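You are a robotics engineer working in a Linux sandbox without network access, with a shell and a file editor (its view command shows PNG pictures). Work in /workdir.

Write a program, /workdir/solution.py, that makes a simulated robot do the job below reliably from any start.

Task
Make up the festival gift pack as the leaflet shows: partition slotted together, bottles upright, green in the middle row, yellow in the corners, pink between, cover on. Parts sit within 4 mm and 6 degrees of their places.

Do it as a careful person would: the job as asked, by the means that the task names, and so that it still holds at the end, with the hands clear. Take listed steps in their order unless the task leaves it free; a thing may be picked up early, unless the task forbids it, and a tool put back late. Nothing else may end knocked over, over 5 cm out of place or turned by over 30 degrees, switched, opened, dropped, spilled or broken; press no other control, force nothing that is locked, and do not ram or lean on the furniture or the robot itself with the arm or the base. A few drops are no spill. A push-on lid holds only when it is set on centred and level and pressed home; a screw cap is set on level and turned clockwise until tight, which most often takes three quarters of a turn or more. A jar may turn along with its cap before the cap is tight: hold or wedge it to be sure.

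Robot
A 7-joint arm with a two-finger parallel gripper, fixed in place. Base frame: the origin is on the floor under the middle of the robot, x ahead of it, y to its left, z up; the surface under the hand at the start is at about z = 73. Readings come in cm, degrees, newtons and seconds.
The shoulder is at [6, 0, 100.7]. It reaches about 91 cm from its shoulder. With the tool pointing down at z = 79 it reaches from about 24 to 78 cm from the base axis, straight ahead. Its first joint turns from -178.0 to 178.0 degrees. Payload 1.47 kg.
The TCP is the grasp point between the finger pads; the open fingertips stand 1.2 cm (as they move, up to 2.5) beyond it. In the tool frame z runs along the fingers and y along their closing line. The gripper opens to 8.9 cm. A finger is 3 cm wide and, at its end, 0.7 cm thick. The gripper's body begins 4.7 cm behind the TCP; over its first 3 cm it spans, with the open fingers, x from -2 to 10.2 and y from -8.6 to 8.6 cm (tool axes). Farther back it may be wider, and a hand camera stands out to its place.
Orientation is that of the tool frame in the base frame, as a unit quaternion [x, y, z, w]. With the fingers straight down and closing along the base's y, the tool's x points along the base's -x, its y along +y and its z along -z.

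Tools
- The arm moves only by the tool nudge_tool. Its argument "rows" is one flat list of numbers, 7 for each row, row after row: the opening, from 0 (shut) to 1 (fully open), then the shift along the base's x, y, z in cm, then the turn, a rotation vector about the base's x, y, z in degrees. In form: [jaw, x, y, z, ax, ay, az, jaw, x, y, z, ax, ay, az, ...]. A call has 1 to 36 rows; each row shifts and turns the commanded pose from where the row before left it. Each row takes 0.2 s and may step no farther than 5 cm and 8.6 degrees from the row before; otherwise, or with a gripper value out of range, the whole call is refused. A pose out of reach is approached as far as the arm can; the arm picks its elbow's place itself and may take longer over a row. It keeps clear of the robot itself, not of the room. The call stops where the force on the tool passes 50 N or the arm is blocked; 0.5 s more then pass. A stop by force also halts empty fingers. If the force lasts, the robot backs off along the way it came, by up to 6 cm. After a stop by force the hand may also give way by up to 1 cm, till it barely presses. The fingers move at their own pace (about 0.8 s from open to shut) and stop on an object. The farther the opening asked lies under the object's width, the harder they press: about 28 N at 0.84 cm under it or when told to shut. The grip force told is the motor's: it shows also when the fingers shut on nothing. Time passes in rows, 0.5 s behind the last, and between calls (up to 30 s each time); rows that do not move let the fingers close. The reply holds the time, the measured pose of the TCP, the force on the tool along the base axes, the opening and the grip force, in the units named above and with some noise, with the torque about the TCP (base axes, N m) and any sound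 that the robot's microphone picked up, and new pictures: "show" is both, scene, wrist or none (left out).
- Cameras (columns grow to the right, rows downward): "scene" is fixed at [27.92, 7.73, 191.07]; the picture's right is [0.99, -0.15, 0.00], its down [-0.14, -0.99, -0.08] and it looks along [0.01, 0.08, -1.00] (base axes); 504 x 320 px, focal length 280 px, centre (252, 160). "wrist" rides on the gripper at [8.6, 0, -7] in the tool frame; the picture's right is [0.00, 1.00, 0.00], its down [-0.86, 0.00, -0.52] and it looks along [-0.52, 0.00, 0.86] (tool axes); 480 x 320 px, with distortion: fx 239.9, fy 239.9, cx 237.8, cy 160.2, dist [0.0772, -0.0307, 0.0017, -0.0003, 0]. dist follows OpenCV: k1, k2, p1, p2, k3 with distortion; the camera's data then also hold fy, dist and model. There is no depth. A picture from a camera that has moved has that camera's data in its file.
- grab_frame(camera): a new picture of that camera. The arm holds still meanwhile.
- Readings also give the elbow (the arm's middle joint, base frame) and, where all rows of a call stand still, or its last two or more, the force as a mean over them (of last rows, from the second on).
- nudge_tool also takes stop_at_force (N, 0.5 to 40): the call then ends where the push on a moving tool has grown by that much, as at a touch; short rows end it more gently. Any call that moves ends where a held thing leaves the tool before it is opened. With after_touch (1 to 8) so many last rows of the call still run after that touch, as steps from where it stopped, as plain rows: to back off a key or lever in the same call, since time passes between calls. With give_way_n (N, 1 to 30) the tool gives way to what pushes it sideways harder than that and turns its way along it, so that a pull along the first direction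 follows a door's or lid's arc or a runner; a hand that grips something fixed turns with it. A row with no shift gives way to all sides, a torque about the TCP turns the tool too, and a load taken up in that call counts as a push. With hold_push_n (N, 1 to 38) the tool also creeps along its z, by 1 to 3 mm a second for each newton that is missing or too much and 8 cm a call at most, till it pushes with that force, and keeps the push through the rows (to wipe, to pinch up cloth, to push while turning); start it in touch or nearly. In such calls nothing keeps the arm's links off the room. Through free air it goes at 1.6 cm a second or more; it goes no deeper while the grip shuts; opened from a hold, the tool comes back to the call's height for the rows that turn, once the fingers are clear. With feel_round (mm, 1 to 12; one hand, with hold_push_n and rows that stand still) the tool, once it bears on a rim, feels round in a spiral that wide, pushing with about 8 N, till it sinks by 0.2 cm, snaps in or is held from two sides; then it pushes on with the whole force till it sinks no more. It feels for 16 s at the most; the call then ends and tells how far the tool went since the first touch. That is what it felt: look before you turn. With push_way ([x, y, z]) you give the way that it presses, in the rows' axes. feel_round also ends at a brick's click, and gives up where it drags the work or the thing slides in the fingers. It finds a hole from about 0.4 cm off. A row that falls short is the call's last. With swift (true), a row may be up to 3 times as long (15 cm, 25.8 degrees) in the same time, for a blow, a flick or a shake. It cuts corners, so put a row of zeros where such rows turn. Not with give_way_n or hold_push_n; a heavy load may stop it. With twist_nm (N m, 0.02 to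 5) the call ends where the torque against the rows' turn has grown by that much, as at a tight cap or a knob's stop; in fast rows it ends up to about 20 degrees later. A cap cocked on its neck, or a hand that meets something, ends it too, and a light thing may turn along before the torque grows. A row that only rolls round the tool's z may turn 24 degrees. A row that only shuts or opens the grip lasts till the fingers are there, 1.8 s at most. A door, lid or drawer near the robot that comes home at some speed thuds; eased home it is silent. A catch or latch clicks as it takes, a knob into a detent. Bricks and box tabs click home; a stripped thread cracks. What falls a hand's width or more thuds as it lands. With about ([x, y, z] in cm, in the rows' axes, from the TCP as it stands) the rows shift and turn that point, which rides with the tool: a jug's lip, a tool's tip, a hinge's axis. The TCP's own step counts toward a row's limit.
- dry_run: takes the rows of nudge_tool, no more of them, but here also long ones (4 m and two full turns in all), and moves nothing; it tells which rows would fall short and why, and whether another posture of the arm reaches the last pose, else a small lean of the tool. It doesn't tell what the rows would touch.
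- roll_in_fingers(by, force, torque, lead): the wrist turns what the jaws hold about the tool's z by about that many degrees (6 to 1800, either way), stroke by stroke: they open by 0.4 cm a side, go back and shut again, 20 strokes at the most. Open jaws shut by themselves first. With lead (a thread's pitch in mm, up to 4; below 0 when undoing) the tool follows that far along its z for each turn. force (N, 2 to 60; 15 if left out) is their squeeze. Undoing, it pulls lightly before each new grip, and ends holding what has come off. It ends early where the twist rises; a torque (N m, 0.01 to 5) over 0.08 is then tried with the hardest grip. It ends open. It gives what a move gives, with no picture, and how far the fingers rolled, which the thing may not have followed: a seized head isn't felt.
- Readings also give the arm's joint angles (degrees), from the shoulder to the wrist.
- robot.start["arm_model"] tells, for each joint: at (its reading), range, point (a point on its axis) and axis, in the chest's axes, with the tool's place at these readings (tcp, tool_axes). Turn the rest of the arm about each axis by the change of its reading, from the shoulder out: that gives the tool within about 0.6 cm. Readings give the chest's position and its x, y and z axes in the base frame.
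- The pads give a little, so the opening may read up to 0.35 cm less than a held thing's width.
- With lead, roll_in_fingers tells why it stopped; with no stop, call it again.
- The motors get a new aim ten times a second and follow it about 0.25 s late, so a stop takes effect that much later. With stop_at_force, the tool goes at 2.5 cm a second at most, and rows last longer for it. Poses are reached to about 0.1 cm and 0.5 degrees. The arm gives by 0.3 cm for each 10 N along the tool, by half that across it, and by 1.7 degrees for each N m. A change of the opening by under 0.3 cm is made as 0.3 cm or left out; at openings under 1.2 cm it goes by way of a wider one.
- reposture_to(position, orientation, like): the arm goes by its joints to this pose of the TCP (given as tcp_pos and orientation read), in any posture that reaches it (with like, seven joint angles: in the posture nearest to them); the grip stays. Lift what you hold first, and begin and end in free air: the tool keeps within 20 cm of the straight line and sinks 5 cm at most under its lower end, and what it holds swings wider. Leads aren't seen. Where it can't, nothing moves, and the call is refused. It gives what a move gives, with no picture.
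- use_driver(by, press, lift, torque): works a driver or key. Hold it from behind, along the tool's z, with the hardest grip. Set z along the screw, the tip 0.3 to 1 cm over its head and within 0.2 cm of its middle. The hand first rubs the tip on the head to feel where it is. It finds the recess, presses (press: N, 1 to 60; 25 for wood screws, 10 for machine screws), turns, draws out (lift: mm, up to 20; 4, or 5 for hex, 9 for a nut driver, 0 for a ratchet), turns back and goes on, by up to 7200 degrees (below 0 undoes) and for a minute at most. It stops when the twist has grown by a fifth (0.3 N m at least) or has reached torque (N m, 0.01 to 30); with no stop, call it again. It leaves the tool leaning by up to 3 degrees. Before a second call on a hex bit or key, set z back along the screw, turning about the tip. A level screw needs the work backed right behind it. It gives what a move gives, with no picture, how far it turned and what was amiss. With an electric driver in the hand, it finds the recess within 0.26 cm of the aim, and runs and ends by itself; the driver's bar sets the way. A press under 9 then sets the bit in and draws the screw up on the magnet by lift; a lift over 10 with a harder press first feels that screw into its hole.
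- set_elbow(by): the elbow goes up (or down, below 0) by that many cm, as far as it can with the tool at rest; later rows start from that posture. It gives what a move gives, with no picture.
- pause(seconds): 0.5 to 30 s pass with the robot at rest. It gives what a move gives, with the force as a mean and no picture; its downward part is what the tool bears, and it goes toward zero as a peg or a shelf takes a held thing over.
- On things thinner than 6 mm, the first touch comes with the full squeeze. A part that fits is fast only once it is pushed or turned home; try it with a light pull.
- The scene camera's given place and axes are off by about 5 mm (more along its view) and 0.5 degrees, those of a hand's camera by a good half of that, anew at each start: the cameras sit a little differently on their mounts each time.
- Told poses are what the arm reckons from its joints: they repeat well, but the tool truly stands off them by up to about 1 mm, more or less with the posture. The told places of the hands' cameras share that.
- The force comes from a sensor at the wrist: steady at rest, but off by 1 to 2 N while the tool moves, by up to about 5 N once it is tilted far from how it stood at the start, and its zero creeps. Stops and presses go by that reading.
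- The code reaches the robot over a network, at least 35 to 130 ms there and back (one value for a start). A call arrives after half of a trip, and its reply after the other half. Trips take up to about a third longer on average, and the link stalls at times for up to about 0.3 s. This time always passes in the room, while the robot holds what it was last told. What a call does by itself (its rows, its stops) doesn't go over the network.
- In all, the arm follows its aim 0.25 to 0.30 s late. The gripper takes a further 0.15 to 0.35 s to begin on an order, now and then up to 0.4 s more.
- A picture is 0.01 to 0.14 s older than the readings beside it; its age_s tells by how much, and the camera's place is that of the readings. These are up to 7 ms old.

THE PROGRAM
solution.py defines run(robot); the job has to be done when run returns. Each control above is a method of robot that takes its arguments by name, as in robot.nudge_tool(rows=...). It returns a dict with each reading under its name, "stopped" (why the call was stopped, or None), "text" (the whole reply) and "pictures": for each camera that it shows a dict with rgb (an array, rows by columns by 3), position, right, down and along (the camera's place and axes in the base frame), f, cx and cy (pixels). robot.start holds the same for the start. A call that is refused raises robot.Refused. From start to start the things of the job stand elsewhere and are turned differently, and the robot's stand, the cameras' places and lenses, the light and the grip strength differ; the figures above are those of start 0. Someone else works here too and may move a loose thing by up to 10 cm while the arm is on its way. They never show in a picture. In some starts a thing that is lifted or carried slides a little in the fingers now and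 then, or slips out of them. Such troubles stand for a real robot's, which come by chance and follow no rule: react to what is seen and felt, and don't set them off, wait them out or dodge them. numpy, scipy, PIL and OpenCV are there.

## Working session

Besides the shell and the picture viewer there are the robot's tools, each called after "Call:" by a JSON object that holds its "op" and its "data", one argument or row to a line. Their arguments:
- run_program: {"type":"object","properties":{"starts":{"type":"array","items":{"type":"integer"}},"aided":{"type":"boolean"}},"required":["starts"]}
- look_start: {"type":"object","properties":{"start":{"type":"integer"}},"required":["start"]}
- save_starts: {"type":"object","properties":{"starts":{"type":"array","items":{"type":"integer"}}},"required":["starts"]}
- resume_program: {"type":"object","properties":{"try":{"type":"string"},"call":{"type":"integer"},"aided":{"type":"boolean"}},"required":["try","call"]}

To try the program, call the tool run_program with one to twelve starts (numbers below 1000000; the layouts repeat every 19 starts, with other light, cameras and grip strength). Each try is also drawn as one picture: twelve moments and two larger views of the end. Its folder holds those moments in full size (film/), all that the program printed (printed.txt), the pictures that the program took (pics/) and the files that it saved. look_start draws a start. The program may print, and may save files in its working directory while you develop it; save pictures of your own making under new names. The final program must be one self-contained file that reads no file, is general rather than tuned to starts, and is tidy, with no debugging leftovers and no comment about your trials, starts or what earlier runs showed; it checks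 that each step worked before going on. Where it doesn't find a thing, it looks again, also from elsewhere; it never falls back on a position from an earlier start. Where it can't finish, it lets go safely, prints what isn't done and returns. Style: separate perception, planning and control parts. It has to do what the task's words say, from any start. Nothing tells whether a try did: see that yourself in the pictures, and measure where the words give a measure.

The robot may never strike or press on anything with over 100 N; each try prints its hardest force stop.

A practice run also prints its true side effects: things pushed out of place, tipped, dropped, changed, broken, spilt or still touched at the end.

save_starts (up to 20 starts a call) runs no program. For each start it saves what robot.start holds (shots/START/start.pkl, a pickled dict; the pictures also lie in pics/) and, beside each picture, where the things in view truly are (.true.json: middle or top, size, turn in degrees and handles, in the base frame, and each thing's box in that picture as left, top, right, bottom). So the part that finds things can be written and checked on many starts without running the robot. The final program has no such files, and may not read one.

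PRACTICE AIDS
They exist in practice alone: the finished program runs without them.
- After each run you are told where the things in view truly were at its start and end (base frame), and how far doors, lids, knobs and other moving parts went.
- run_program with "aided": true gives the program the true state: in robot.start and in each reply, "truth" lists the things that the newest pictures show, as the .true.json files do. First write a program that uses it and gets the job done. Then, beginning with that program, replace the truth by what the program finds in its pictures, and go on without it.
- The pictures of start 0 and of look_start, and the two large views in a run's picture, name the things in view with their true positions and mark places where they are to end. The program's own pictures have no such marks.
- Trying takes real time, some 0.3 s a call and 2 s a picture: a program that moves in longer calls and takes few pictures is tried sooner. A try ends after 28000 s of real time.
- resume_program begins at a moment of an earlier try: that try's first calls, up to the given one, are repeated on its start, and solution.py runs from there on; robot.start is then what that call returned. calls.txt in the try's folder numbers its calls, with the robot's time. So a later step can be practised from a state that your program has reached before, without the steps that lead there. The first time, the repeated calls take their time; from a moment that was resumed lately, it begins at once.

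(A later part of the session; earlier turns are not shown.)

```bash
cd /workdir && cat src/b_see.py
```

```text
# =============================================================================
# Perception: the wrist camera
# =============================================================================
def tool_pose(reply):
    return frame(reply['tcp_pos'], turn=Rotation.from_quat(reply['orientation']))


def camera_axes(picture):
    return Rotation.from_matrix(np.column_stack([picture[k] for k in ('right', 'down', 'along')]))


def past_bottles(eye, points, bottles):
    """Which lines of sight miss all of the bottles."""
    depths = np.linspace(0, BOTTLE_HEIGHT, 14)
    radii = np.interp(depths, *BOTTLE_PROFILE) + 0.2
    rays = points - eye
    clear = np.ones(len(points), bool)
    for bottle in bottles:
        axis = transform(bottle, np.outer(-depths, [0, 0, 1]))
        share = (axis[:, 2, None] - eye[2]) / np.minimum(rays[:, 2], -0.01)
        miss = np.linalg.norm(eye[:2] + share[..., None] * rays[:, :2] - axis[:, None, :2], axis=2)
        clear &= ~((miss < radii[:, None]) & (share > 0) & (share < 1.02)).any(0)
    return clear


def past_ribbon(eye, points, cover):
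    """Which lines of sight miss the ribbon and the knob on the cover's top."""
    eye, points = transform(inverse(cover), eye), transform(inverse(cover), points)
    hits = np.abs(eye[:2] + (points - eye)[:, :2] * eye[2] / np.maximum(eye[2] - points[:, 2:], 0.01))
    return (hits.min(1) > RIBBON_HALF_WIDTH + 0.15) & (np.hypot(*hits.T) > KNOB_RADIUS + 1.0)


class Camera:
    """The wrist camera: its lens, its seat on the hand and its colour balance."""

    def __init__(self, reply):
        picture = reply['pictures']['wrist']
        self.height, self.width = picture['rgb'].shape[:2]
        self.focal = np.array([picture['f'], picture.get('fy', picture['f'])], float)
        self.centre = np.array([picture['cx'], picture['cy']], float) - 0.5
        self.distortion = np.array(picture.get('dist', np.zeros(5)), float)
        self.told_mount = inverse(tool_pose(reply)) @ frame(picture['position'], turn=camera_axes(picture))
        self.correction = np.zeros(6)
        self.gain = np.ones(3)
        self.balance([picture['rgb']])

    @property
    def mount(self):
        return self.told_mount @ small_move(self.correction)

    def balance(self, images):
        """Sets the gains so that the room's greys come out as an even 0.5."""
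        pixels = np.vstack([cv2.blur(image, (5, 5))[::4, ::4].reshape(-1, 3) for image in images]).astype(float)
        pixels = pixels[pixels.sum(1) >= np.median(pixels.sum(1))] + 1
        tint = np.log(pixels / pixels.mean(1, keepdims=True))
        off_grey = np.abs(tint - np.median(tint, 0)).sum(1)
        self.gain = 0.5 / np.median(pixels[off_grey <= np.median(off_grey)], 0)

    def pixels(self, points):
        """Where points, given in the camera's frame, fall in the picture."""
        depth = np.maximum(points[..., 2], 1e-3)
        x, y = np.clip(points[..., 0] / depth, -1.4, 1.4), np.clip(points[..., 1] / depth, -1.1, 1.1)
        k1, k2, p1, p2, k3 = self.distortion
        r2 = x * x + y * y
        radial = 1 + r2 * (k1 + r2 * (k2 + r2 * k3))
        bent = np.stack([x * radial + 2 * p1 * x * y + p2 * (r2 + 2 * x * x),
                         y * radial + p1 * (r2 + 2 * y * y) + 2 * p2 * x * y], -1)
        return bent * self.focal + self.centre


class View:
    """One wrist picture with the pose that it was taken from."""

    def __init__(self, camera, reply):
        picture = reply['pictures']['wrist']
        self.camera = camera
        self.raw = picture['rgb']
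        self.gap = reply['finger_gap']
        self.tool = frame(reply['tcp_pos'], turn=camera_axes(picture) * rotation_of(camera.told_mount).inv())
        self.bottles = []       # poses of the bottles that may be in the line of sight
        self.cover = None       # pose of the cover, if the view goes through it

    @property
    def rgb(self):
        return (self.raw * self.camera.gain).astype(np.float32)

    @property
    def eye(self):
        return self.tool @ self.camera.mount

    def project(self, points):
        return self.camera.pixels(transform(inverse(self.eye), points))

    def clear_pixels(self):
        """The mask of the pixels that show the room and not the fingers."""
        mask = np.zeros(self.raw.shape[:2], np.uint8)
        mask[2:-2, 2:-2] = 1
        inner = self.gap / 2 - 0.15
        tip = np.interp(self.gap, [4.0, FULL_GAP], [FINGERTIP, 1.2]) + 0.15
        to_camera = inverse(self.camera.mount)
        for side in (1, -1):
            for levels in (((tip, 1.1), (tip - 3.5, 1.7)), ((tip - 3.5, 1.9), (-5.0, 4.5))):
                corners = [(x, side * y, z) for z, thick in levels for x in (-1.7, 1.7) for y in (inner, inner + thick)]
                hull = cv2.convexHull(self.camera.pixels(transform(to_camera, corners)).astype(np.int32))
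                cv2.fillConvexPoly(mask, hull, 0)
        return mask

    def sees(self, points):
        """Which points are in the picture and hidden by nothing that is known."""
        uv = self.project(points)
        seen = map_coordinates(self.clear_pixels(), [uv[:, 1], uv[:, 0]], order=0) > 0
        seen &= past_bottles(self.eye[:3, 3], points, self.bottles)
        if self.cover is not None:
            seen &= past_ribbon(self.eye[:3, 3], points, self.cover)
        return seen

    def plan(self, plane, half, step):
        """The picture laid out on a plane's x-y rectangle, and the mask of what it covers."""
        xs, ys = (np.arange(-round(h / step), round(h / step) + 1) * step for h in half)
        grid = np.stack([*np.meshgrid(xs, ys), np.zeros((len(ys), len(xs)))], -1)
        u, v = np.moveaxis(self.project(transform(plane, grid)).astype(np.float32), -1, 0)
        image = cv2.remap(self.rgb, u, v, cv2.INTER_LINEAR, borderMode=cv2.BORDER_REPLICATE)
        return image, cv2.remap(self.clear_pixels(), u, v, cv2.INTER_NEAREST) > 0

    def footprint(self, z):
        """A level plane and half sizes that take in most of what the picture shows at a height."""
        eye = self.eye
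        height = eye[2, 3] - z
        rays = np.array([[x, y, 1] for x in (-1, 1) for y in (-0.67, 0.67)]) @ eye[:3, :3].T
        plane = frame((*eye[:2, 3], z), yaw_of(self.tool))
        corners = (rays * height / np.maximum(-rays[:, 2:], 0.6)) @ plane[:3, :3]
        low, high = corners.min(0)[:2], corners.max(0)[:2]
        return plane @ frame((*(low + high) / 2, 0)), (high - low) / 2


# =============================================================================
# Perception: fitting a part's outline to the edges in the pictures
# =============================================================================
def brightness(rgb):
    return rgb.mean(-1)


def goldness(rgb):
    return rgb[..., 1] - rgb[..., 2]


def yellowness(rgb):
    return (rgb[..., 0] + rgb[..., 1]) / 2 - rgb[..., 2]


@dataclass
class Edges:
    """Points on a part's outline, with the outward normal and the tangent at each."""
    points: np.ndarray
    normals: np.ndarray
    tangents: np.ndarray

    @staticmethod
    def level(rows):
        points, normals = (np.array(column, float) for column in zip(*rows))
        return Edges(points, normals, np.cross(normals, [0, 0, 1]))

    def only(self, chosen):
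        return Edges(self.points[chosen], self.normals[chosen], self.tangents[chosen])


@dataclass
class BaseShape:
    """Both outlines of the gold lip, as far as the packed bottles leave them in sight."""
    bottles: list

    @staticmethod
    def feature(rgb):
        return goldness(rgb)

    def edges(self, eye):
        rows = []
        for side in range(4):
            out, along = unit(90 * side), unit(90 * side + 90)
            half, length = LIP_HALF[side % 2], LIP_HALF[1 - side % 2]
            section = LIP_SECTION + [half, 0]
            slopes = (section[:, 0] - eye @ out) / (eye[2] - section[:, 1])
            for (reach, z), sign in ((section[slopes.argmax()], 1), (section[slopes.argmin()], -1)):
                for t in np.arange(-length + 0.7, length - 0.6, 0.5):
                    at_rib = side % 2 == 0 and abs(abs(t) - PITCH / 2) < 1.3
                    if not (at_rib and sign < 0):
                        rows.append((out * reach + along * t + [0, 0, z], out * sign))
        edges = Edges.level(rows)
        return edges.only(past_bottles(eye, edges.points, self.bottles))


class CoverShape:
    """The ribbon's cross on the cover's top."""

    @staticmethod
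    def feature(rgb):
        return yellowness(rgb)

    @staticmethod
    def edges(eye):
        rows = []
        for arm in range(4):
            out, across = unit(90 * arm), unit(90 * arm + 90)
            for t in np.arange(3.0, COVER_HALF[arm % 2] - 0.4, 0.4):
                rows += [(out * t + across * side * RIBBON_HALF_WIDTH, across * side) for side in (1, -1)]
            if eye @ out < COVER_HALF[arm % 2] - 1.0:
                rows += [(out * COVER_HALF[arm % 2] + across * t, out) for t in (-0.6, -0.2, 0.2, 0.6)]
        return Edges.level(rows)


@dataclass
class StripShape:
    """The bright upper edge of a strip."""
    kind: str

    @staticmethod
    def feature(rgb):
        return brightness(rgb)

    def edges(self, eye):
        rows = []
        for start, end in STRIP_TOPS[self.kind]:
            for x in np.arange(start + 0.3, end - 0.2, 0.4):
                rows += [((x, side * STRIP_THICKNESS / 2, 0), (0, side, 0)) for side in (1, -1)]
            for y in (-0.05, 0, 0.05):
                rows += [((start, y, 0), (-1, 0, 0)), ((end, y, 0), (1, 0, 0))]
        return Edges.level(rows)


@dataclass
class CapShape:
    """The rim of a cap's top, or those of several caps."""
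    centres: tuple = ((0, 0, 0),)

    @staticmethod
    def feature(rgb):
        return rgb

    def edges(self, eye):
        return Edges.level([(centre + CAP_RADIUS * unit(angle) - [0, 0, CAP_ROUNDING], unit(angle))
                            for centre in self.centres for angle in range(0, 360, 6)])


@dataclass
class Trace:
    """Where a picture shows the edges that a pose predicts."""
    view: View
    sought: Edges               # in the part's frame
    found: Edges
    pixels: np.ndarray
    across: np.ndarray          # unit normals in the picture

    def errors(self, pose):
        return ((self.view.project(transform(pose, self.found.points)) - self.pixels) * self.across).sum(1)


def sample(image, uv):
    """A grey or colour image's values between its pixels."""
    if image.ndim == 3:
        return np.stack([sample(channel, uv) for channel in np.moveaxis(image, -1, 0)], -1)
    return map_coordinates(image, [uv[..., 1], uv[..., 0]], order=1, mode='nearest')


def trace(view, shape, pose, reach):
    """Seeks, within reach of each outline point, where the shape's feature falls off or its own colour ends."""
    eye = view.eye[:3, 3]
    edges = shape.edges(transform(inverse(pose), eye))
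    edges = edges.only(view.sees(transform(pose, edges.points)))
    points = edges.points
    if not len(points):
        return Trace(view, edges, edges, np.zeros((0, 2)), np.zeros((0, 2)))
    uv, ahead, outside = (view.project(transform(pose, points + 0.05 * d)) for d in (0, edges.tangents, edges.normals))
    across = (ahead - uv)[:, ::-1] * [1, -1]
    across *= np.sign(((outside - uv) * across).sum(1))[:, None] / (np.linalg.norm(across, axis=1)[:, None] + 1e-9)
    limit = np.maximum(1.5, reach * view.camera.focal[0] / np.linalg.norm(transform(pose, points) - eye, axis=1))
    steps = np.arange(-limit.max() - 2.5, limit.max() + 2.6, 0.25)
    line = uv[:, None] + steps[None, :, None] * across[:, None]
    feature = shape.feature(view.rgb)
    beside = across[:, None, ::-1] * [0.7, -0.7]
    profile = np.mean([sample(feature, line + k * beside) for k in (-1, 0, 1)], 0)
    if profile.ndim == 3:
        inside = profile[:, :4].mean(1, keepdims=True)
        change = np.linalg.norm(profile - inside, axis=2) / (np.linalg.norm(inside, axis=2) + 0.05)
        profile = -0.5 * np.tanh(change / 0.5)
    fall = -4 * gaussian_filter1d(profile, 2.5, axis=1, order=1)
    best = np.where(np.abs(steps) <= limit[:, None], fall, -1).argmax(1)
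    before, peak, after = (fall[np.arange(len(best)), best + k] for k in (-1, 0, 1))
    found = (peak > 0.008) & (peak >= before) & (peak >= after)
    offset = steps[best] + 0.125 * (before - after) / np.minimum(before - 2 * peak + after, -1e-9)
    return Trace(view, edges, edges.only(found), (uv + offset[:, None] * across)[found], across[found])


@dataclass
class Fit:
    """A fitted pose and how well the pictures bear it out."""
    pose: np.ndarray
    support: float              # the share of the outline in sight that lies on an edge, in x or y, whichever is worse
    matches: int
    doubt: np.ndarray           # the standard error of each of the six coordinates

    def holds(self, support=0.55, matches=25):
        return self.support > support and self.matches > matches


def fit(views, shape, pose, slack, reaches=(0.6, 0.3, 0.15)):
    """Moves a pose onto the edges; slack tells how free each of its own six coordinates is."""
    slack = np.array(slack, float)
    free = slack > 0
    move = np.zeros(6)

    def moved(values):
        move[free] = values
        return pose @ small_move(move)

    def errors(values):
        return np.hstack([t.errors(moved(values)) for t in traces] + [0.3 * values / slack[free]])

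    values = np.zeros(free.sum())
    for reach in reaches:
        traces = [trace(view, shape, moved(values), reach) for view in views]
        result = least_squares(errors, values, loss='cauchy', f_scale=max(0.5, 2.5 * reach), x_scale=slack[free])
        values = result.x
    matched = np.vstack([t.found.normals for t in traces])[np.abs(result.fun[:-len(values)]) < 0.9, :2]
    sought = np.vstack([t.sought.normals for t in traces])[:, :2]
    support = ((matched ** 2).sum(0) + 1) / ((sought ** 2).sum(0) + 1)
    doubt = np.zeros(6)
    doubt[free] = 0.5 * np.sqrt(np.diag(np.linalg.inv(result.jac.T @ result.jac + np.diag(0.25 / slack[free] ** 2))))
    return Fit(moved(values), support[free[:2]].min(), len(matched), doubt)


def calibrate(camera, views, base):
    """Finds the camera's true seat, and the base's pose, from views all round the empty base."""
    shape = BaseShape([])

    def apply(values):
        camera.correction = values[:6]
        return base @ frame(values[6:9], values[9])

    def errors(values):
        pose = apply(values)
        return np.hstack([t.errors(pose) for t in traces] + [0.75 * values[:6]])

    values = np.r_[camera.correction, np.zeros(4)]
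    own = [fit([view], shape, base, (1, 1, 1, 0.5, 0.5, 2), (1.0, 0.5, 0.25)) for view in views]
    traces = [trace(view, shape, f.pose, 0.15) for view, f in zip(views, own) if f.support > 0.5]
    for scale in (3.0, 0.5):
        values = least_squares(errors, values, loss='cauchy', f_scale=scale).x
    return fit(views, shape, apply(values), (1, 1, 1, 0, 0, 2), (0.15,))


# =============================================================================
# Perception: finding the parts
# =============================================================================
def top_hat(image, size):
    """What stands out as narrower than size pixels."""
    kernel = cv2.getStructuringElement(cv2.MORPH_ELLIPSE, (int(size) | 1, int(size) | 1))
    return cv2.morphologyEx(image, cv2.MORPH_TOPHAT, kernel)


def stencil(pattern, radius, step, yaw):
    """A matched filter, turned by yaw, for a pattern that gives (weight, region) pairs over x and y."""
    ticks = np.arange(-round(radius / step), round(radius / step) + 1) * step
    u, v = np.meshgrid(ticks, ticks)
    c, s = unit(yaw)[:2]
    return sum(weight * region / region.sum() for weight, region in pattern(c * u + s * v, c * v - s * u))


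def match(image, plane, step, pattern, radius, yaws, count=1, spacing=3.0):
    """The best places of a pattern in a plan, as (score, pose), best first."""
    scores = np.array([cv2.filter2D(image, -1, stencil(pattern, radius, step, yaw), borderType=cv2.BORDER_CONSTANT)
                       for yaw in yaws])
    best, turn = scores.max(0), scores.argmax(0)
    return [(score, plane @ frame((x, y, 0), yaws[turn[row, column]]))
            for score, x, y, row, column in peaks(best, step, count, spacing)]


def peaks(score, step, count, spacing):
    """The highest points of a score map, as (score, x, y, row, column)."""
    score, found = score.astype(np.float32), []
    for _ in range(count):
        _, value, _, (column, row) = cv2.minMaxLoc(score)
        found.append((value, (column - score.shape[1] // 2) * step, (row - score.shape[0] // 2) * step, row, column))
        cv2.circle(score, (column, row), round(spacing / step), -1.0, -1)
    return found


def lip_pattern(x, y):
    outside = np.maximum(np.abs(x) - LIP_HALF[0], np.abs(y) - LIP_HALF[1]) - 0.3
    return [(1, np.abs(outside) < 0.35), (-1, np.abs(np.abs(outside) - 1.1) < 0.3)]


def ribbon_pattern(x, y):
    x, y = np.abs(x), np.abs(y)
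    off = np.minimum(x, y)
    within = (x < COVER_HALF[0]) & (y < COVER_HALF[1])
    beyond = ~within & (x < COVER_HALF[0] + 2.5) & (y < COVER_HALF[1] + 2.5) & (off < RIBBON_HALF_WIDTH)
    return [(1, within & (off < RIBBON_HALF_WIDTH)), (-0.8, within & (off > 1.4) & (off < 2.4)), (-0.2, beyond)]


def rack_pattern(x, y):
    off = np.abs(wrap(y, STRIP_SPACING))
    within = (np.abs(x) < 7.5) & (np.abs(y) < 2.5 * STRIP_SPACING)
    return [(1, within & (off < 0.25)), (-1, within & (off > 0.55))]


def strip_pattern(kind):
    end = STRIP_TOPS[kind][-1][1]

    def pattern(x, y):
        on_top = np.any([(x > low) & (x < high) for low, high in STRIP_TOPS[kind]], 0)
        on_line = np.abs(y) < STRIP_THICKNESS / 2
        beside = on_top & (np.abs(np.abs(y) - 0.5) < 0.15)
        past = [(-0.6, on_line & (side * x > end + 0.3) & (side * x < end + 2.0)) for side in (1, -1)]
        return [(1, on_line & on_top), (-1, beside)] + past
    return pattern


def find_base(view, z, yaw=0.0, bottles=()):
    """The base anywhere in a view, its lip at about height z and its ends nearest to yaw, or None."""
    step = 0.3
    plane, half = view.footprint(z)
    image, known = view.plan(plane, half, step)
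    red, green, blue = np.moveaxis(cv2.GaussianBlur(image, (0, 0), 1.0), -1, 0)
    maroon = cv2.dilate(((red > 1.35 * green) & (blue > 0.85 * green)).astype(np.uint8), np.ones((7, 7), np.uint8))
    lip = np.clip(top_hat(goldness(image), 1.6 / step) / 0.12, 0, 1) * maroon * known
    for score, pose in match(lip, plane, step, lip_pattern, 15.0, np.arange(0, 180, 3.0), count=2):
        if score > 0.12:
            found = fit([view], BaseShape(bottles), nearest_way_round(pose, yaw), (1, 1, 0.5, 0, 0, 3), (0.8, 0.4, 0.15))
            if found.holds(matches=50) and found.doubt[:2].max() < 0.05:
                return found
    return None


def find_cover(view, z):
    """The cover anywhere in a view, its top at about height z, or None."""
    step = 0.3
    plane, half = view.footprint(z)
    image, known = view.plan(plane, half, step)
    ribbon = np.clip(top_hat(goldness(image), 4.0 / step) / 0.15, 0, 1) * known
    for score, pose in match(ribbon, plane, step, ribbon_pattern, 14.5, np.arange(0, 180, 3.0), count=2):
        if score > 0.25:
            fits = [fit([view], CoverShape, pose @ frame(yaw=turn), (1, 1, 0.5, 0, 0, 3), (0.8, 0.4, 0.15))
                    for turn in (0, 90)]
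            found = max(fits, key=lambda f: f.support)
            if found.holds(0.65, 70):
                return found
    return None


def strip_ridges(image, known, step):
    """How much each point of a plan looks like the narrow tan edge of a strip."""
    red, green, blue = np.moveaxis(cv2.GaussianBlur(image, (0, 0), 0.1 / step), -1, 0)
    tan = (red > 1.12 * blue) & (green > 1.03 * blue) & (red > green) & (red < 1.5 * green)
    grey = (red < 1.1 * blue) & (red > 0.25)
    return np.clip(top_hat(brightness(image) * np.where(grey, 0.5, 1).astype(np.float32), 0.9 / step) / 0.12, 0, 1) * tan * known


def find_rack(view, z):
    """The pose of the middle of the row of strips in a view, as (score, pose), or None."""
    step = 0.2
    plane, half = view.footprint(z)
    ridges = strip_ridges(*view.plan(plane, half, step), step)
    (score, pose), = match(ridges, plane, step, rack_pattern, 9.6, np.arange(0, 180, 3.0))
    return (score, pose) if score > 0.5 else None


def find_strips(view, near, half, turn):
    """The standing strips round a pose, turned from it by up to turn, as (kind, pose)."""
    step = 0.1
    ridges = strip_ridges(*view.plan(near, np.add(half, 12.5), step), step)
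    yaws = np.arange(-turn, turn + 0.1, 1.5)
    guesses = [(score, kind, pose) for kind in STRIP_TOPS
               for score, pose in match(ridges, near, step, strip_pattern(kind), 12.5, yaws, count=12, spacing=1.5)]
    strips = []
    for score, kind, pose in sorted(guesses, key=lambda guess: -guess[0]):
        offsets = [transform(inverse(other), pose[:3, 3]) for _, other in strips]
        if score > 0.3 and not any(abs(y) < 0.9 and abs(x) < 15 for x, y, _ in offsets):
            strips.append((kind, pose))
    return strips


def colour_masks(rgb):
    """Where an image has each of the bottles' colours, in the order of COLOURS."""
    red, green, blue = np.moveaxis(rgb, -1, 0)
    return np.array([(green > 1.2 * red) & (green > 1.1 * blue),
                     (red > 1.3 * green) & (blue > 1.1 * green),
                     (green > 1.85 * blue) & (red > green) & (red < 1.5 * green)]) & (rgb.max(-1) > 0.12)


def cap_scores(view, plane, half, step):
    """For each point of a plan, how well a plain disc of a cap's size fits there: a map for each colour."""
    image, known = view.plan(plane, half, step)
    image = cv2.GaussianBlur(image, (0, 0), 0.08 / step)
    size = round(1.4 / step) | 1
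    middle = cv2.blur(image, (size, size))
    level = np.linalg.norm(middle, axis=-1) + 0.05

    def difference(offset):
        shift = np.float32([[1, 0, -offset[0] / step], [0, 1, -offset[1] / step]])
        there = cv2.warpAffine(image, shift, known.shape[::-1], borderMode=cv2.BORDER_REPLICATE)
        return np.linalg.norm(there - middle, axis=-1) / level

    def evidence(out):
        inside, outside = difference(out * (CAP_RADIUS - 0.42)), difference(out * (CAP_RADIUS + 0.33))
        return np.clip(outside / 0.15, 0, 1) - np.clip(inside / 0.2 - 0.4, 0, 1)

    whole = cv2.erode(known.astype(np.uint8), np.ones((2 * size, 2 * size), np.uint8))
    return np.mean([evidence(unit(angle)) for angle in range(0, 360, 20)], 0) * whole * colour_masks(middle)


def find_caps(views, plane, half):
    """The caps near a plane's height, as (colour, Fit). Of several views, at least two have to show each."""
    step = 0.15
    maps = [cap_scores(view, plane, half, step) for view in views]
    slack = (1, 1, 0.5 if len(views) > 1 else 0, 0, 0, 0)
    caps = []
    for colour, scores in zip(COLOURS, zip(*maps)):
        widened = [(cv2.dilate(score, np.ones((5, 5), np.uint8)) + score) / 2 for score in scores]
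        for score, x, y, _, _ in peaks(np.sort(widened, 0)[-2:].min(0), step, 8, 2.5):
            if score > 0.6:
                found = fit(views, CapShape(), plane @ frame((x, y, 0)), slack, (0.3, 0.15))
                if found.holds():
                    caps.append((colour, found))
    return caps


def colour_at(view, pose):
    """Which of the bottles' colours a view shows at a pose, or None."""
    masks = colour_masks(view.plan(pose, (0.6, 0.6), 0.15)[0].mean((0, 1)))
    return COLOURS[masks.argmax()] if masks.any() else None
```

```bash
cd /workdir && cat src/c_plan.py
```

```text
# =============================================================================
# Planning: where the parts go
# =============================================================================
CARRY_HEIGHT = 15.0             # of a carried part's underside, over the table


@dataclass
class Handling:
    """What the hand has to know of a kind of part."""
    height: float
    width: float                # between the shut fingers
    opening: float              # to take it and to let it go, clear of its neighbours
    lift: float                 # how far it has to rise straight up from where it waits
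    entry: float                # how far over its seat it can first touch the pack
    slide: float                # how far it may have slid down in the fingers unseen


STRIP = Handling(STRIP_HEIGHT, STRIP_THICKNESS, opening=0.95, lift=7.5, entry=6.0, slide=1.5)
BOTTLE = Handling(BOTTLE_HEIGHT, 2.9, opening=3.8, lift=14.2, entry=6.0, slide=1.5)
COVER = Handling(COVER_HEIGHT, 3.55, opening=6.0, lift=5.0, entry=8.2, slide=0.35)


@dataclass
class Place:
    """Where a part ends up, in the base's frame."""
    kind: str                   # 'long' or 'short' for a strip, a bottle's colour, or 'cover'
    pose: np.ndarray

    @property
    def handling(self):
        return STRIP if self.kind in STRIP_TOPS else BOTTLE if self.kind in COLOURS else COVER

    @property
    def name(self):
        return self.kind + (' strip' if self.handling is STRIP else ' bottle' if self.handling is BOTTLE else '')

    @property
    def drop(self):
        """From the carrying height down to the seat."""
        return CARRY_HEIGHT + self.handling.height - BASE_HEIGHT - self.pose[2, 3]


def leaflet():
    """The places in the order in which they are filled."""
    def strips(kind, spots, yaw):
        return [Place(kind, frame((x * PITCH, y * PITCH, STRIP_HEIGHT - BASE_DEPTH), yaw)) for x, y in spots]

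    def bottles(colour, columns, rows):
        return [Place(colour, frame((x * PITCH, y * PITCH, BOTTLE_HEIGHT - BASE_DEPTH))) for y in rows for x in columns]

    return (strips('long', [(0, 0.5), (0, -0.5)], 0)
            + strips('short', [(0, 0), (1, 0), (-1, 0)], 90)
            + bottles('green', (-0.5, 0.5, -1.5, 1.5), (0,))
            + bottles('pink', (-0.5, 0.5), (1, -1))
            + bottles('yellow', (-1.5, 1.5), (1, -1))
            + [Place('cover', frame((0, 0, COVER_HEIGHT - LEDGE_DEPTH)))])


# =============================================================================
# Planning: poses and paths of the hand
# =============================================================================
TRAVEL_HEIGHT = 25.0            # of the empty hand, over the table
UPRIGHT_CAMERA = 29.0           # the lean at which the camera looks straight down


def hand(position, heading, lean=0.0):
    """A pose of the tool with the fingers down.

    The camera looks along the heading; a lean swings the fingertips toward the camera's side.
    """
    turn = Rotation.from_euler('ZY', [heading, lean], degrees=True) * Rotation.from_quat([0, 1, 0, 0])
    return frame(position, turn=turn)


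def at_least(pose, z):
    return raised(pose, max(0.0, z - pose[2, 3]))


def eased(count):
    """Shares of a way, in at least count steps, that begin and end slowly."""
    t = np.linspace(0, 1, max(1, math.ceil(count)) + 1)[1:]
    return t * t * (3 - 2 * t)


def between(start, goal, shares):
    turn = (rotation_of(goal) * rotation_of(start).inv()).as_rotvec()
    return [frame(start[:3, 3] + share * (goal[:3, 3] - start[:3, 3]),
                  turn=Rotation.from_rotvec(share * turn) * rotation_of(start)) for share in shares]


def separation(start, goal):
    """The distance and the angle between two poses."""
    return (np.linalg.norm(goal[:3, 3] - start[:3, 3]),
            math.degrees((rotation_of(goal) * rotation_of(start).inv()).magnitude()))


def straight(start, goal, pace):
    """An eased straight path; pace is the mean length of a step."""
    length, turn = separation(start, goal)
    return between(start, goal, eased(max(length / pace, turn / 5.0)))


def steady(start, goal, pace):
    """A straight path in even steps."""
    length, turn = separation(start, goal)
    count = max(1, math.ceil(max(length / pace, turn / 8.5)))
    return between(start, goal, np.arange(1, count + 1) / count)


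@dataclass
class Grip:
    """How the hand takes a part from above."""
    heading: float
    lean: float
    depth: float                # of the middle of the fingertips, under the part's top
    aside: tuple = (0, 0, 0)    # how far the open fingers keep off the part's middle

    def pose(self, part):
        return hand(part[:3, 3] - [0, 0, self.depth], self.heading, self.lean) @ frame((0, 0, -FINGERTIP))


class Planner:
    """Chooses poses and paths that suit the arm."""

    def __init__(self, start, camera):
        model = start['arm_model']
        chest = np.array(start['chest position'], float)
        self.camera = camera
        self.angles = np.array(model['at'], float)
        self.axes = np.array(model['axis'], float)
        self.points = np.array(model['point'], float) + chest
        self.tool = frame(np.array(model['tcp']) + chest, turn=Rotation.from_matrix(np.transpose(model['tool_axes'])))
        self.shoulder, elbow, wrist = self.points[[1, 3, 5]]
        self.arm_length = np.linalg.norm(elbow - self.shoulder) + np.linalg.norm(wrist - elbow)
        x, y, z = transform(inverse(self.tool), wrist)
        self.wrist_back, self.wrist_side = -z, math.hypot(x, y)

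    # ---- the arm's reach -----------------------------------------------------
    def bearing(self, position):
        return math.degrees(math.atan2(position[1] - self.shoulder[1], position[0] - self.shoulder[0]))

    def radius(self, position):
        return math.hypot(*(position[:2] - self.shoulder[:2]))

    def around(self, bearing, radius, z):
        return np.array([*self.shoulder[:2], z]) + radius * unit(bearing)

    def homeward(self, position):
        """The heading at which the camera looks back at the robot and the last joint is centred."""
        return self.bearing(position) + 180

    def twist(self, pose):
        return wrap(yaw_of(pose) - self.homeward(pose[:3, 3]))

    def spare_reach(self, pose):
        """How far the arm is from being stretched out."""
        flange = transform(pose, (0, 0, -self.wrist_back)) - self.shoulder
        along = flange @ pose[:3, 2]
        across = math.sqrt(flange @ flange - along ** 2)
        return self.arm_length - math.hypot(along, across - self.wrist_side)

    def strain(self, poses):
        """How badly a set of poses suits the arm; 0 is best."""
        return max(10 * max(0.0, 4.0 - self.spare_reach(p)) + 0.03 * abs(self.twist(p))
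                   + max(0.0, abs(self.twist(p)) - 120) for p in poses)

    def within_reach(self, pose):
        """The pose, drawn toward the robot as far as the arm needs."""
        while self.spare_reach(pose) < 1.5 and self.radius(pose[:3, 3]) > 35:
            pose = shifted(pose, -unit(self.bearing(pose[:3, 3])))
        return pose

    def forward(self, angles):
        pose = self.tool
        for point, axis, change in list(zip(self.points, self.axes, angles - self.angles))[::-1]:
            pose = frame(point, turn=Rotation.from_rotvec(axis * change, degrees=True)) @ frame(-point) @ pose
        return pose

    def posture(self, pose):
        """Joint angles for a pose, with the elbow up."""
        def errors(angles):
            miss = inverse(pose) @ self.forward(angles)
            return np.r_[miss[:3, 3], 20 * rotation_of(miss).as_rotvec(), 0.05 * angles[2]]
        guess = [self.bearing(pose[:3, 3]), 10, 0, 100, 0, 70, -self.twist(pose)]
        return least_squares(errors, guess, ftol=1e-3, max_nfev=15).x

    def swing(self, start, goal, pace):
        """An eased path round the robot's axis that keeps the last joint within its range."""
        def parts(pose):
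            position = pose[:3, 3]
            lean = (rotation_of(pose) * rotation_of(hand((0, 0, 0), yaw_of(pose))).inv()).as_rotvec(degrees=True)
            lean = Rotation.from_euler('z', -yaw_of(pose), degrees=True).apply(lean)
            return np.r_[self.bearing(position), self.radius(position), position[2], self.twist(pose), lean]

        def pose_at(values):
            position = self.around(*values[:3])
            lean = frame(turn=Rotation.from_rotvec(values[4:], degrees=True))
            return frame(position, self.homeward(position) + values[3]) @ lean @ hand((0, 0, 0), 0)

        first, change = parts(start), parts(goal) - parts(start)
        length = np.linalg.norm([math.radians(change[0]) * max(first[1], first[1] + change[1]), *change[1:3]])
        turn = np.linalg.norm([change[0] + change[3], *change[4:]])
        return [pose_at(first + change * share) for share in eased(max(length / pace, turn / 5.0))]

    # ---- where to look from --------------------------------------------------
    def station(self, point, distance, heading=None, lean=UPRIGHT_CAMERA):
        """The tool's pose that puts a point in the middle of the picture, as nearly as the arm can."""
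        pose = hand((0, 0, 0), self.homeward(point) if heading is None else heading, lean)
        return self.within_reach(shifted(pose, point - transform(pose @ self.camera.mount, (0, 0, distance))))

    def stations_round(self, point, distance, heading=None):
        """Stations for a search: straight over a point, then farther off and on all sides."""
        turned = frame(point, self.bearing(point))
        return [self.station(transform(turned, (outward, aside, 0)), distance + farther, heading)
                for outward, aside, farther in ((0, 0, 0), (0, 7, 2), (0, -7, 2), (-9, 0, 8),
                                                (0, 15, 12), (9, 0, 12), (0, -15, 12))]

    def stations_over_base(self, over, base):
        """Stations from which the base shows past a part that is carried at the pose over."""
        eye = (over @ self.camera.mount)[:3, 3]
        heading = frame(yaw=yaw_of(over))
        shift = base[:3, 3] - transform(heading, (11 * (1 - tilt_of(over) / 35), 0, 0)) - eye
        shift[2] = max(0.0, base[2, 3] + 28 - eye[2])
        return [self.within_reach(shifted(over, shift + transform(heading, offset)))
                for offset in ((0, 0, 0), (-6, 0, 8), (-3, 9, 8), (-3, -9, 8))]

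    # ---- how to take a part and put it down ----------------------------------
    def way_round(self, place, base, held):
        """The turn about the upright with which a held part goes into its place most easily, and the strain."""
        over = raised(base @ place.pose, place.drop)
        turns = [self.homeward(over[:3, 3]) - yaw_of(over @ inverse(held))] if place.handling is BOTTLE else [0, 180]
        return min((self.strain([over @ frame(yaw=turn) @ inverse(held)]), turn) for turn in turns)[::-1]

    def easiest(self, grips, part, place, base):
        def cost(grip):
            pose = grip.pose(part)
            return (0.15 * abs(grip.lean) + self.strain([pose, raised(pose, place.handling.lift)])
                    + self.way_round(place, base, inverse(pose) @ part)[1])
        return min(grips, key=cost)

    def strip_grip(self, part, place, base, cover):
        """Next to the cover's wall, the fingers go less deep and keep to the far side."""
        beside = transform(inverse(cover), part[:3, 3])[1]
        depth, aside = (1.15, 0.15) if abs(beside) - COVER_HALF[1] < 3.2 else (1.7, 0.0)
        return self.easiest([Grip(yaw_of(part) + turn, lean, depth, cover[:3, 1] * math.copysign(aside, beside))
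                             for turn in (0, 180) for lean in range(-24, 25, 8)], part, place, base)

    def bottle_grip(self, part, place, base):
        return self.easiest([Grip(self.homeward(part[:3, 3]), lean, 1.9) for lean in range(0, 31, 6)], part, place, base)

    def cover_grip(self, part, place, base):
        """The fingers meet two of the knob's ten lobes and stay just off the top."""
        return self.easiest([Grip(yaw_of(part) + turn, lean, -0.3 - FINGER_HALF_WIDTH * math.sin(math.radians(lean)))
                             for turn in range(0, 360, 36) for lean in range(0, 37, 6)], part, place, base)

    def way_out(self, grip, part, place, base):
        """The corners of the way from a grip up to the carrying height, and in to the base's distance."""
        start = grip.pose(part)
        lifted = raised(shifted(start, grip.aside), place.handling.lift)
        clear = self.within_reach(at_least(lifted, start[2, 3] + (base @ place.pose)[2, 3] + place.drop - part[2, 3]))
        position = clear[:3, 3]
        inward = max(0.0, self.radius(position) - self.radius(base[:3, 3]) - 2)
        return [start, lifted, clear, shifted(clear, -inward * unit(self.bearing(position)))]
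```

```bash
cd /workdir && cat src/d_ctl.py
```

```text
# =============================================================================
# Control: the arm
# =============================================================================
class Mishap(Exception):
    """A step went wrong in a way that another attempt may mend."""


class GiveUp(Exception):
    """The job can't be carried on."""


@dataclass
class Load:
    """The part in the fingers."""
    handling: Handling
    held: np.ndarray            # its pose in the tool's frame
    way: list                   # the tool's poses by which it came from where it waited


class Arm:
    """Moves the tool along paths and keeps the latest readings."""

    def __init__(self, robot, camera, planner):
        self.robot, self.camera, self.planner = robot, camera, planner
        self.reply = robot.start
        self.aim = self.pose    # the pose that the arm was last told to hold
        self.opening = self.gap
        self.load = None

    @property
    def pose(self):
        return tool_pose(self.reply)

    @property
    def gap(self):
        return self.reply['finger_gap']

    @property
    def force(self):
        return np.array(self.reply.get('mean force', self.reply['wrist_force']), float)

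    def follow(self, path, opening=None, rest=0, look=False, **options):
        """Runs through a path's poses, then stands for rest rows. Tells whether it touched nothing."""
        if opening is not None:
            self.opening = opening
        path = list(path) + [path[-1]] * rest
        while path:
            rows = self.next_rows(path)
            if look and not path:
                options['show'] = 'wrist'
            self.reply = self.robot.nudge_tool(rows=rows, **options)
            self.take_stock(settled=rest >= 2 and not path)
            if self.reply['stopped']:
                if 'stop_at_force' in options:
                    return False
                raise Mishap(f"the arm was stopped: {self.reply['stopped']}")
        return True

    def next_rows(self, path):
        """Takes as much off the front of a path as one call can run, and moves the aim there."""
        rows = []
        while path and len(rows) < 36:
            steps = steady(self.aim, path[0], 4.9)
            turn = (rotation_of(steps[0]) * rotation_of(self.aim).inv()).as_rotvec(degrees=True)
            rows.append([min(1.0, self.opening / FULL_GAP), *(steps[0][:3, 3] - self.aim[:3, 3]), *turn])
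            self.aim = steps[0]
            if len(steps) == 1:
                path.pop(0)
        return [float(value) for row in rows for value in row]

    def take_stock(self, settled):
        """Brings the aim into line with the readings, and notices if the load is gone."""
        length, turn = separation(self.aim, self.pose)
        if turn > (0.6 if settled else 2.0):
            self.aim = self.pose
        elif self.reply['stopped'] or length > (0.13 if settled else 0.8):
            note('resync', length) if not self.reply['stopped'] else None
            self.aim = frame(self.pose[:3, 3], turn=rotation_of(self.aim))
        if self.load and self.gap < self.load.handling.width / 2:
            self.load = None
            raise Mishap('the part slipped out of the fingers')
        if length > 1.5 and not self.reply['stopped']:
            raise Mishap('the arm fell short of its aim')

    def glide(self, goal, pace=2.5, **options):
        self.follow(straight(self.aim, goal, pace), **options)

    def swing(self, goal, pace=2.8, **options):
        self.follow(self.planner.swing(self.aim, goal, pace), **options)

    def rise(self, z):
        """Goes up to a height: straight at first, then as the arm's reach allows."""
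        if self.aim[2, 3] < z - 0.5:
            free = raised(self.aim, min(6.0, z - self.aim[2, 3]))
            self.follow(straight(self.aim, free, 1.5) + straight(free, self.planner.within_reach(at_least(free, z)), 2.5))

    def travel(self, goal):
        """Takes the empty hand through free air, and brings the elbow back up."""
        try:
            self.reply = self.robot.reposture_to(position=goal[:3, 3].tolist(),
                                                 orientation=rotation_of(goal).as_quat().tolist(),
                                                 like=self.planner.posture(goal).tolist())
        except self.robot.Refused:
            self.swing(goal)
        else:
            self.aim = goal
            self.take_stock(settled=False)

    def view_from(self, pose, opening=None):
        self.swing(pose, 2.2 if self.load else 2.8, opening=opening, rest=2, look=True)
        return self.view()

    def view(self):
        """What the wrist camera showed at the end of the last move."""
        return View(self.camera, self.reply)

    def touches(self, goal, force, pace=0.4):
        """Creeps toward a goal. Tells whether it met something on the way."""
        return not self.follow(steady(self.aim, goal, pace), stop_at_force=force)

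    def creep(self, goal):
        """Creeps to a goal, trying once more after a touch. Tells whether it got there, or very nearly."""
        return any(not self.touches(goal, 5.0) or separation(self.pose, goal)[0] < 0.7 for _ in range(2))

    def lower_into(self, seat, slide):
        """Lowers the load till it stands, at most slide over the seat, and presses it home. Tells whether it could."""
        tare, below = self.force, raised(seat, -0.5)
        for _ in range(8):
            top = at_least(below, self.aim[2, 3])
            near = raised(below, min(top[2, 3] - below[2, 3], 0.9))
            if self.follow([top] + steady(top, near, 0.35) + steady(near, below, 0.15), stop_at_force=3.5):
                return False
            note('down', self.pose[:3, 3] - seat[:3, 3])
            if self.pose[2, 3] - seat[2, 3] < slide:
                return self.touches(raised(below, -0.2), 8.0, 0.15)
            if not self.ease_past(tare):
                return False
            below[:2, 3] = self.aim[:2, 3]
        return False

    def ease_past(self, tare):
        """Presses lightly on what the load has caught on and yields sideways. Tells whether it came free."""
        step = np.array([0, 0, -0.12])
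        for _ in range(7):
            self.follow([shifted(self.aim, step)], rest=3)
            push = self.force - tare
            note('  press', self.pose[:3, 3], push, self.reply['torque'])
            if step[2] < 0 and push[2] < 0.7 and np.linalg.norm(push[:2]) < 1.0:
                return True
            step = np.r_[np.clip(0.06 * push[:2], -0.1, 0.1), -0.12 if push[2] < 2.8 else 0.0 if push[2] < 4.0 else 0.08]
        return False

    def let_go(self):
        opening, self.load = self.load.handling.opening, None
        self.follow([self.aim], opening, rest=3)


# =============================================================================
# Control: looking for things
# =============================================================================
class Lookout:
    """Takes the camera about and keeps track of where things are."""

    def __init__(self, arm):
        self.arm, self.camera, self.planner = arm, arm.camera, arm.planner
        self.table = TABLE_Z
        self.base = self.rack = self.cover = self.crate = None
        self.waiting = []       # (colour, pose) of the bottles that aren't packed yet
        self.packed = []        # the poses of the packed bottles, in the base's frame

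    def point(self, position, height):
        return np.array([*position[:2], self.table + height])

    def visit(self, stations, opening=None):
        """Takes the empty hand over the top of everything to each station, and yields the views."""
        self.arm.rise(self.table + TRAVEL_HEIGHT)
        self.arm.travel(self.planner.within_reach(at_least(stations[0], self.table + TRAVEL_HEIGHT)))
        for station in stations:
            yield self.arm.view_from(station, opening)

    def survey(self):
        """Looks along the table till it has seen the base, the cover, the strips and the bottles."""
        self.arm.rise(self.table + 39)
        views, caps, racks = [], [], []
        for bearing in (40, 0, 80, -40, 20, 60, 120, -20, 100):
            station = self.planner.station(self.planner.around(bearing, 56, self.table), 54)
            view, = self.visit([station], FULL_GAP)
            views.append(view)
            self.camera.balance([seen.raw for seen in views])
            if self.base is None and (found := find_base(view, self.table + BASE_HEIGHT)):
                self.base = found.pose
            if self.cover is None and (found := find_cover(view, self.table + BOARD + COVER_HEIGHT)):
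                self.cover = found.pose
            if found := find_rack(view, self.table + BOARD + STRIP_HEIGHT):
                racks.append(found)
            caps += [f.pose[:3, 3] for _, f in find_caps([view], *view.footprint(self.table + BOARD + BOTTLE_HEIGHT))]
            if len(views) >= 3 and self.base is not None and self.cover is not None and racks and len(caps) >= 10:
                self.rack, self.crate = max(racks, key=lambda rack: rack[0])[1], np.median(caps, 0)
                return
        raise GiveUp('not all of the parts could be found')

    def calibrate(self):
        """Learns the camera's true seat and the table's height from the empty base."""
        for _ in range(3):
            centre, stations = self.base[:3, 3], []
            for twist, lean, distance, aside in ((0, 0, 33, 0), (80, 0, 33, 7), (80, 29, 29, -7), (0, 29, 27, 0),
                                                 (-80, 29, 29, 7), (-80, 0, 33, -7), (0, 15, 34, 9)):
                heading = self.planner.homeward(centre) + twist
                stations.append(self.planner.station(centre + aside * unit(heading + 90), distance, heading, lean))
            found = calibrate(self.camera, list(self.visit(stations)), self.base)
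            note('calibrated', self.camera.correction, found)
            if found.holds(0.85):
                self.base, self.table = found.pose, found.pose[2, 3] - BASE_HEIGHT
                return
            self.camera.correction = np.zeros(6)
            self.seek_base()
        raise GiveUp('the base could not be measured')

    # ---- the base ------------------------------------------------------------
    def fit_base(self, views, guess):
        """The base's fit near a guess, allowing for all that is known to hide it."""
        load = self.arm.load
        through_cover = load is not None and load.handling is COVER
        for view in views:
            view.bottles = [pose for _, pose in self.waiting]
            if through_cover:
                view.cover = view.tool @ load.held
            elif load and load.handling is BOTTLE:
                view.bottles.append(view.tool @ load.held)
        shape = CapShape([cap[:3, 3] for cap in self.packed]) if through_cover else BaseShape(self.packed)
        found = fit(views, shape, guess, (0.5, 0.5, 0, 0, 0, 2))
        note('base', found)
        return found

    def update_base(self, views):
        """Measures the base where it was, or wherever else the last view shows it. Tells whether it could."""
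        def sure(candidate):
            return candidate.holds(0.5, 30) and candidate.doubt[:2].max() < 0.04

        found = self.fit_base(views, self.base)
        if not sure(found) and (elsewhere := find_base(views[-1], self.base[2, 3], yaw_of(self.base), self.packed)):
            found = self.fit_base(views[-1:], raised(elsewhere.pose, self.base[2, 3] - elsewhere.pose[2, 3]))
        if sure(found):
            self.base = found.pose
        return sure(found)

    def seek_base(self):
        stations = self.planner.stations_round(self.base[:3, 3], 34)
        if not any(self.update_base([view]) for view in self.visit(stations, FULL_GAP)):
            raise GiveUp('the base could not be found again')

    def base_has_moved(self, view):
        """Whether a close view, which may show only a little of the base, speaks against its last measure."""
        found = self.fit_base([view], self.base)
        return found.support < 0.25 or apart(found.pose, self.base) > 0.3

    def in_base(self, pose):
        return (np.abs(transform(inverse(self.base), pose[:3, 3])[:2]) < LIP_HALF).all()

    # ---- the parts that wait -------------------------------------------------
    def seek_strip(self, kind):
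        """The pose of the strip of a kind that is to be taken next."""
        centre = self.point(self.rack[:3, 3], BOARD + STRIP_HEIGHT)
        heading = yaw_of(nearest_way_round(self.rack, self.planner.homeward(centre)))
        for k, view in enumerate(self.visit(self.planner.stations_round(centre, 24, heading), FULL_GAP)):
            half, turn = (6, 6) if k == 0 else (14, 30)
            strips = [pose for found, pose in find_strips(view, frame(centre, heading), (half, half), turn)
                      if found == kind and not self.in_base(pose)]
            note('strips', strips)
            for pose in sorted(strips, key=lambda pose: -apart(pose, self.cover)):
                close = self.arm.view_from(self.planner.station(pose[:3, 3], 21, yaw_of(pose)))
                found = fit([close], StripShape(kind), pose, (0.5, 0.5, 0, 0, 0, 2), (0.3, 0.15))
                note('strip', found)
                if found.holds(0.4):
                    return found.pose
        raise GiveUp(f'no {kind} strip could be found')

    def count_bottles(self):
        """Lists the bottles that aren't packed, looking from more sides while some are missing."""
        centre = self.point(self.crate, BOARD + BOTTLE_HEIGHT)
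        stations = self.planner.stations_round(centre - 6 * unit(self.planner.bearing(centre)), 37)
        views, self.waiting = [], []
        for view in self.visit(stations, FULL_GAP):
            views.append(view)
            if len(views) < 3:
                continue
            for colour, found in find_caps(views[-3:], frame(centre), (32, 32)):
                known = [pose for _, pose in self.waiting] + [self.base @ pose for pose in self.packed]
                if all(apart(found.pose, pose) > 2.5 for pose in known):
                    self.waiting.append((colour, found.pose))
            note('bottles', [(c, p[:3, 3]) for c, p in self.waiting])
            if len(self.waiting) + len(self.packed) >= BOTTLE_COUNT:
                break

    def next_bottle(self, colour):
        """Strikes the bottle of a colour that is nearest to the base off the list, and returns its pose."""
        if all(other != colour for other, _ in self.waiting):
            self.count_bottles()
        choices = [k for k, (other, _) in enumerate(self.waiting) if other == colour]
        if not choices:
            raise GiveUp(f'no upright {colour} bottle could be found')
        return self.waiting.pop(min(choices, key=lambda k: apart(self.waiting[k][1], self.base)))[1]

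    def seek_cover(self):
        """The cover's pose, whether it still waits or lies on the pack."""
        heights = (BOARD + COVER_HEIGHT, BASE_HEIGHT - LEDGE_DEPTH + COVER_HEIGHT)
        stations = [self.planner.stations_round(self.point(pose[:3, 3], height), 26)
                    for pose, height in zip((self.cover, self.base), heights)]
        for view in self.visit([station for pair in zip(*stations) for station in pair], FULL_GAP):
            for height in heights:
                if found := find_cover(view, self.table + height):
                    note('cover', found)
                    self.cover = found.pose
                    return self.cover
        raise GiveUp('the cover could not be found again')

    # ---- the parts that were put in ------------------------------------------
    def inspect(self, place):
        """Looks at a place from two sides, and if need be from two more. Tells whether its part sits in it."""
        for distance, aside, turn in ((24, 5, 90), (28, 7, 45)):
            seat = self.base @ place.pose
            centre = seat[:3, 3] - 4 * unit(self.planner.bearing(seat[:3, 3]))
            stations = [self.planner.station(centre + side * aside * unit(yaw_of(seat) + turn), distance) for side in (1, -1)]
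            views = list(self.visit(stations, FULL_GAP))
            if place.handling is not COVER and not self.update_base(views):
                self.seek_base()
            elif self.shows(views, place):
                return True
        return False

    def shows(self, views, place):
        """Whether the views show a place filled; a bottle that they show there counts as packed."""
        seat = self.base @ place.pose
        if place.handling is STRIP:
            fits = [fit(views, StripShape(place.kind), seat, (0, 0.3, 0.3, 0, 0, 1), (0.3, 0.15))]
        elif place.handling is BOTTLE:
            fits = [found for colour, found in find_caps(views, seat, (4, 4)) if colour == place.kind]
        else:
            fits = [fit(views, CoverShape, seat, (0.3, 0.3, 0.5, 2, 2, 2))]
        for found in fits:
            length, turn = separation(seat, found.pose)
            note('inspect', place.kind, found.support, (inverse(seat) @ found.pose)[:3, 3], turn)
            if found.holds() and length < 0.4 and turn < 2.0:
                if place.handling is BOTTLE:
                    self.packed.append(inverse(self.base) @ found.pose)
                return True
        return False


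# =============================================================================
# Control: the job
# =============================================================================
class Job:
    """Fills the leaflet's places one by one."""

    def __init__(self, robot):
        camera = Camera(robot.start)
        self.planner = Planner(robot.start, camera)
        self.arm = Arm(robot, camera, self.planner)
        self.lookout = Lookout(self.arm)
        self.to_do = leaflet()

    def run(self):
        self.lookout.survey()
        self.lookout.calibrate()
        while self.to_do:
            self.fill(self.to_do[0])
            self.to_do.pop(0)

    def fill(self, place):
        pick = self.pick_strip if place.handling is STRIP else self.pick_bottle if place.handling is BOTTLE else self.pick_cover
        for _ in range(6):
            try:
                pick(place)
                self.put(place)
            except Mishap as mishap:
                print(f'{place.name}: {mishap}')
                note('MISHAP', mishap)
                self.withdraw()
            if self.lookout.inspect(place):
                return
            self.lookout.waiting = []
        raise GiveUp(f'the {place.name} could not be put in its place')

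    # ---- picking -------------------------------------------------------------
    def pick_strip(self, place):
        part = self.lookout.seek_strip(place.kind)
        grip = self.planner.strip_grip(part, place, self.lookout.base, self.lookout.cover)
        hover = raised(shifted(grip.pose(part), grip.aside), 5.6 if any(grip.aside) else 3.2)
        view = self.arm.view_from(hover, STRIP.opening)
        found = fit([view], StripShape(place.kind), part, (0, 0.3, 0, 0, 0, 0), (0.3, 0.15))
        note('strip hover', grip.lean, found)
        if not found.holds(0.5):
            raise Mishap('the strip is no longer where it was')
        self.take(found.pose, grip, place)

    def pick_bottle(self, place):
        part = self.lookout.next_bottle(place.kind)
        grip = self.planner.bottle_grip(part, place, self.lookout.base)
        stations = [shifted(grip.pose(part), 5 * unit(grip.heading) + [0, 0, 11]), raised(grip.pose(part), 3.9)]
        views = list(self.lookout.visit(stations, BOTTLE.opening))
        found = fit(views, CapShape(), part, (0.5, 0.5, 0.5, 0, 0, 0), (0.4, 0.2, 0.1))
        note('cap', grip.lean, found)
        if not found.holds() or colour_at(views[-1], found.pose) != place.kind:
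            raise Mishap('the bottle is no longer where it was')
        self.take(found.pose, grip, place)

    def pick_cover(self, place):
        part = self.lookout.seek_cover()
        grip = self.planner.cover_grip(part, place, self.lookout.base)
        view = self.arm.view_from(raised(grip.pose(part), 4.5), COVER.opening)
        found = fit([view], CoverShape, part, (0.3, 0.3, 0.3, 0, 0, 1))
        note('cover hover', grip.lean, found)
        if not found.holds():
            raise Mishap('the cover is no longer where it was')
        self.take(found.pose, grip, place)

    def take(self, part, grip, place):
        """Shuts the fingers on a part from just above it, and lifts it to the carrying height."""
        arm, handling = self.arm, place.handling
        way = self.planner.way_out(grip, part, place, self.lookout.base)
        if not arm.creep(shifted(way[0], grip.aside)):
            raise Mishap('the fingers met something on their way down')
        arm.follow(between(arm.aim, way[0], (0.3, 0.7, 1)), 0.0, rest=3)
        note('gripped', arm.gap, (inverse(arm.pose) @ part)[:3, 3])
        if not 0.5 * handling.width < arm.gap < 1.1 * handling.width + 0.2:
            arm.follow([arm.aim], handling.opening, rest=3)
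            raise Mishap('the fingers did not get hold of the part')
        held = inverse(arm.pose) @ part
        held[1, 3] = 0.0        # the fingers centre what they hold
        arm.load = Load(handling, held, way)
        arm.follow([pose for start, end, pace in zip(way, way[1:], (1.2, 2.0, 2.0)) for pose in straight(start, end, pace)])

    # ---- placing -------------------------------------------------------------
    def put(self, place):
        """Sets the load into its place; where it jams, the base is measured anew and the aim varied."""
        arm, lookout = self.arm, self.lookout
        turn, _ = self.planner.way_round(place, lookout.base, arm.load.held)

        def seat(x=0.0, y=0.0):
            return lookout.base @ place.pose @ frame((x, y, 0), turn) @ inverse(arm.load.held)

        for offset in ((0, 0), (0, 0), (0.13, 0), (-0.13, 0), (0, 0.15), (0, -0.15)):
            stations = self.planner.stations_over_base(raised(seat(), place.drop), lookout.base)
            if not any(lookout.update_base([self.look_past_load(station)]) for station in stations):
                raise Mishap('the base is no longer where it was')
            over, entry = raised(seat(*offset), place.drop), raised(seat(*offset), place.handling.entry + 1.6)
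            arm.follow(self.planner.swing(arm.aim, over, 2.0) + straight(over, entry, 2.0), rest=2, look=True)
            note('over', (arm.pose - entry)[:3, 3], self.planner.spare_reach(over))
            if not lookout.base_has_moved(arm.view()) and arm.lower_into(seat(*offset), place.handling.slide):
                note('home', True, (arm.pose - seat())[:3, 3])
                arm.let_go()
                return
            note('AGAIN')
            arm.rise(over[2, 3])
        raise Mishap('the part does not go into its place')

    def look_past_load(self, station):
        """The view from a station. If the cover is held, the view also tells how it now sits in the fingers."""
        view, load = self.arm.view_from(station), self.arm.load
        if load.handling is COVER:
            found = fit([view], CoverShape, view.tool @ load.held, (0.3, 0.3, 1, 1, 1, 3))
            note('in hand', found.support, (inverse(view.tool @ load.held) @ found.pose)[:3, 3], separation(view.tool @ load.held, found.pose)[1])
            if found.holds():
                load.held = inverse(view.tool) @ found.pose
        return view

    # ---- when something went wrong -------------------------------------------
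    def withdraw(self):
        """Puts back what the hand holds, if anything, and takes the hand up into free air."""
        arm = self.arm
        try:
            if arm.load:
                start, lifted, clear, inner = arm.load.way
                arm.rise(inner[2, 3])
                arm.swing(inner, 2.0)
                arm.follow(straight(inner, clear, 2.0) + straight(clear, lifted, 2.0))
                arm.touches(raised(start, -0.3), 4.0)
        except Mishap as mishap:
            print(f'While putting a part back: {mishap}')
            if arm.load:
                arm.touches(raised(arm.aim, self.lookout.table + 3 - arm.aim[2, 3]), 4.0)
        if arm.load:
            arm.let_go()
        arm.rise(self.lookout.table + TRAVEL_HEIGHT)


def run(robot):
    job = Job(robot)
    try:
        job.run()
    except (GiveUp, Mishap, robot.Refused) as trouble:
        print(f'Stopped: {trouble}.')
        print('Not put in place:', ', '.join(place.name for place in job.to_do))
        with contextlib.suppress(Mishap, robot.Refused):
            job.withdraw()
    else:
        print('The gift pack is made up.')
```

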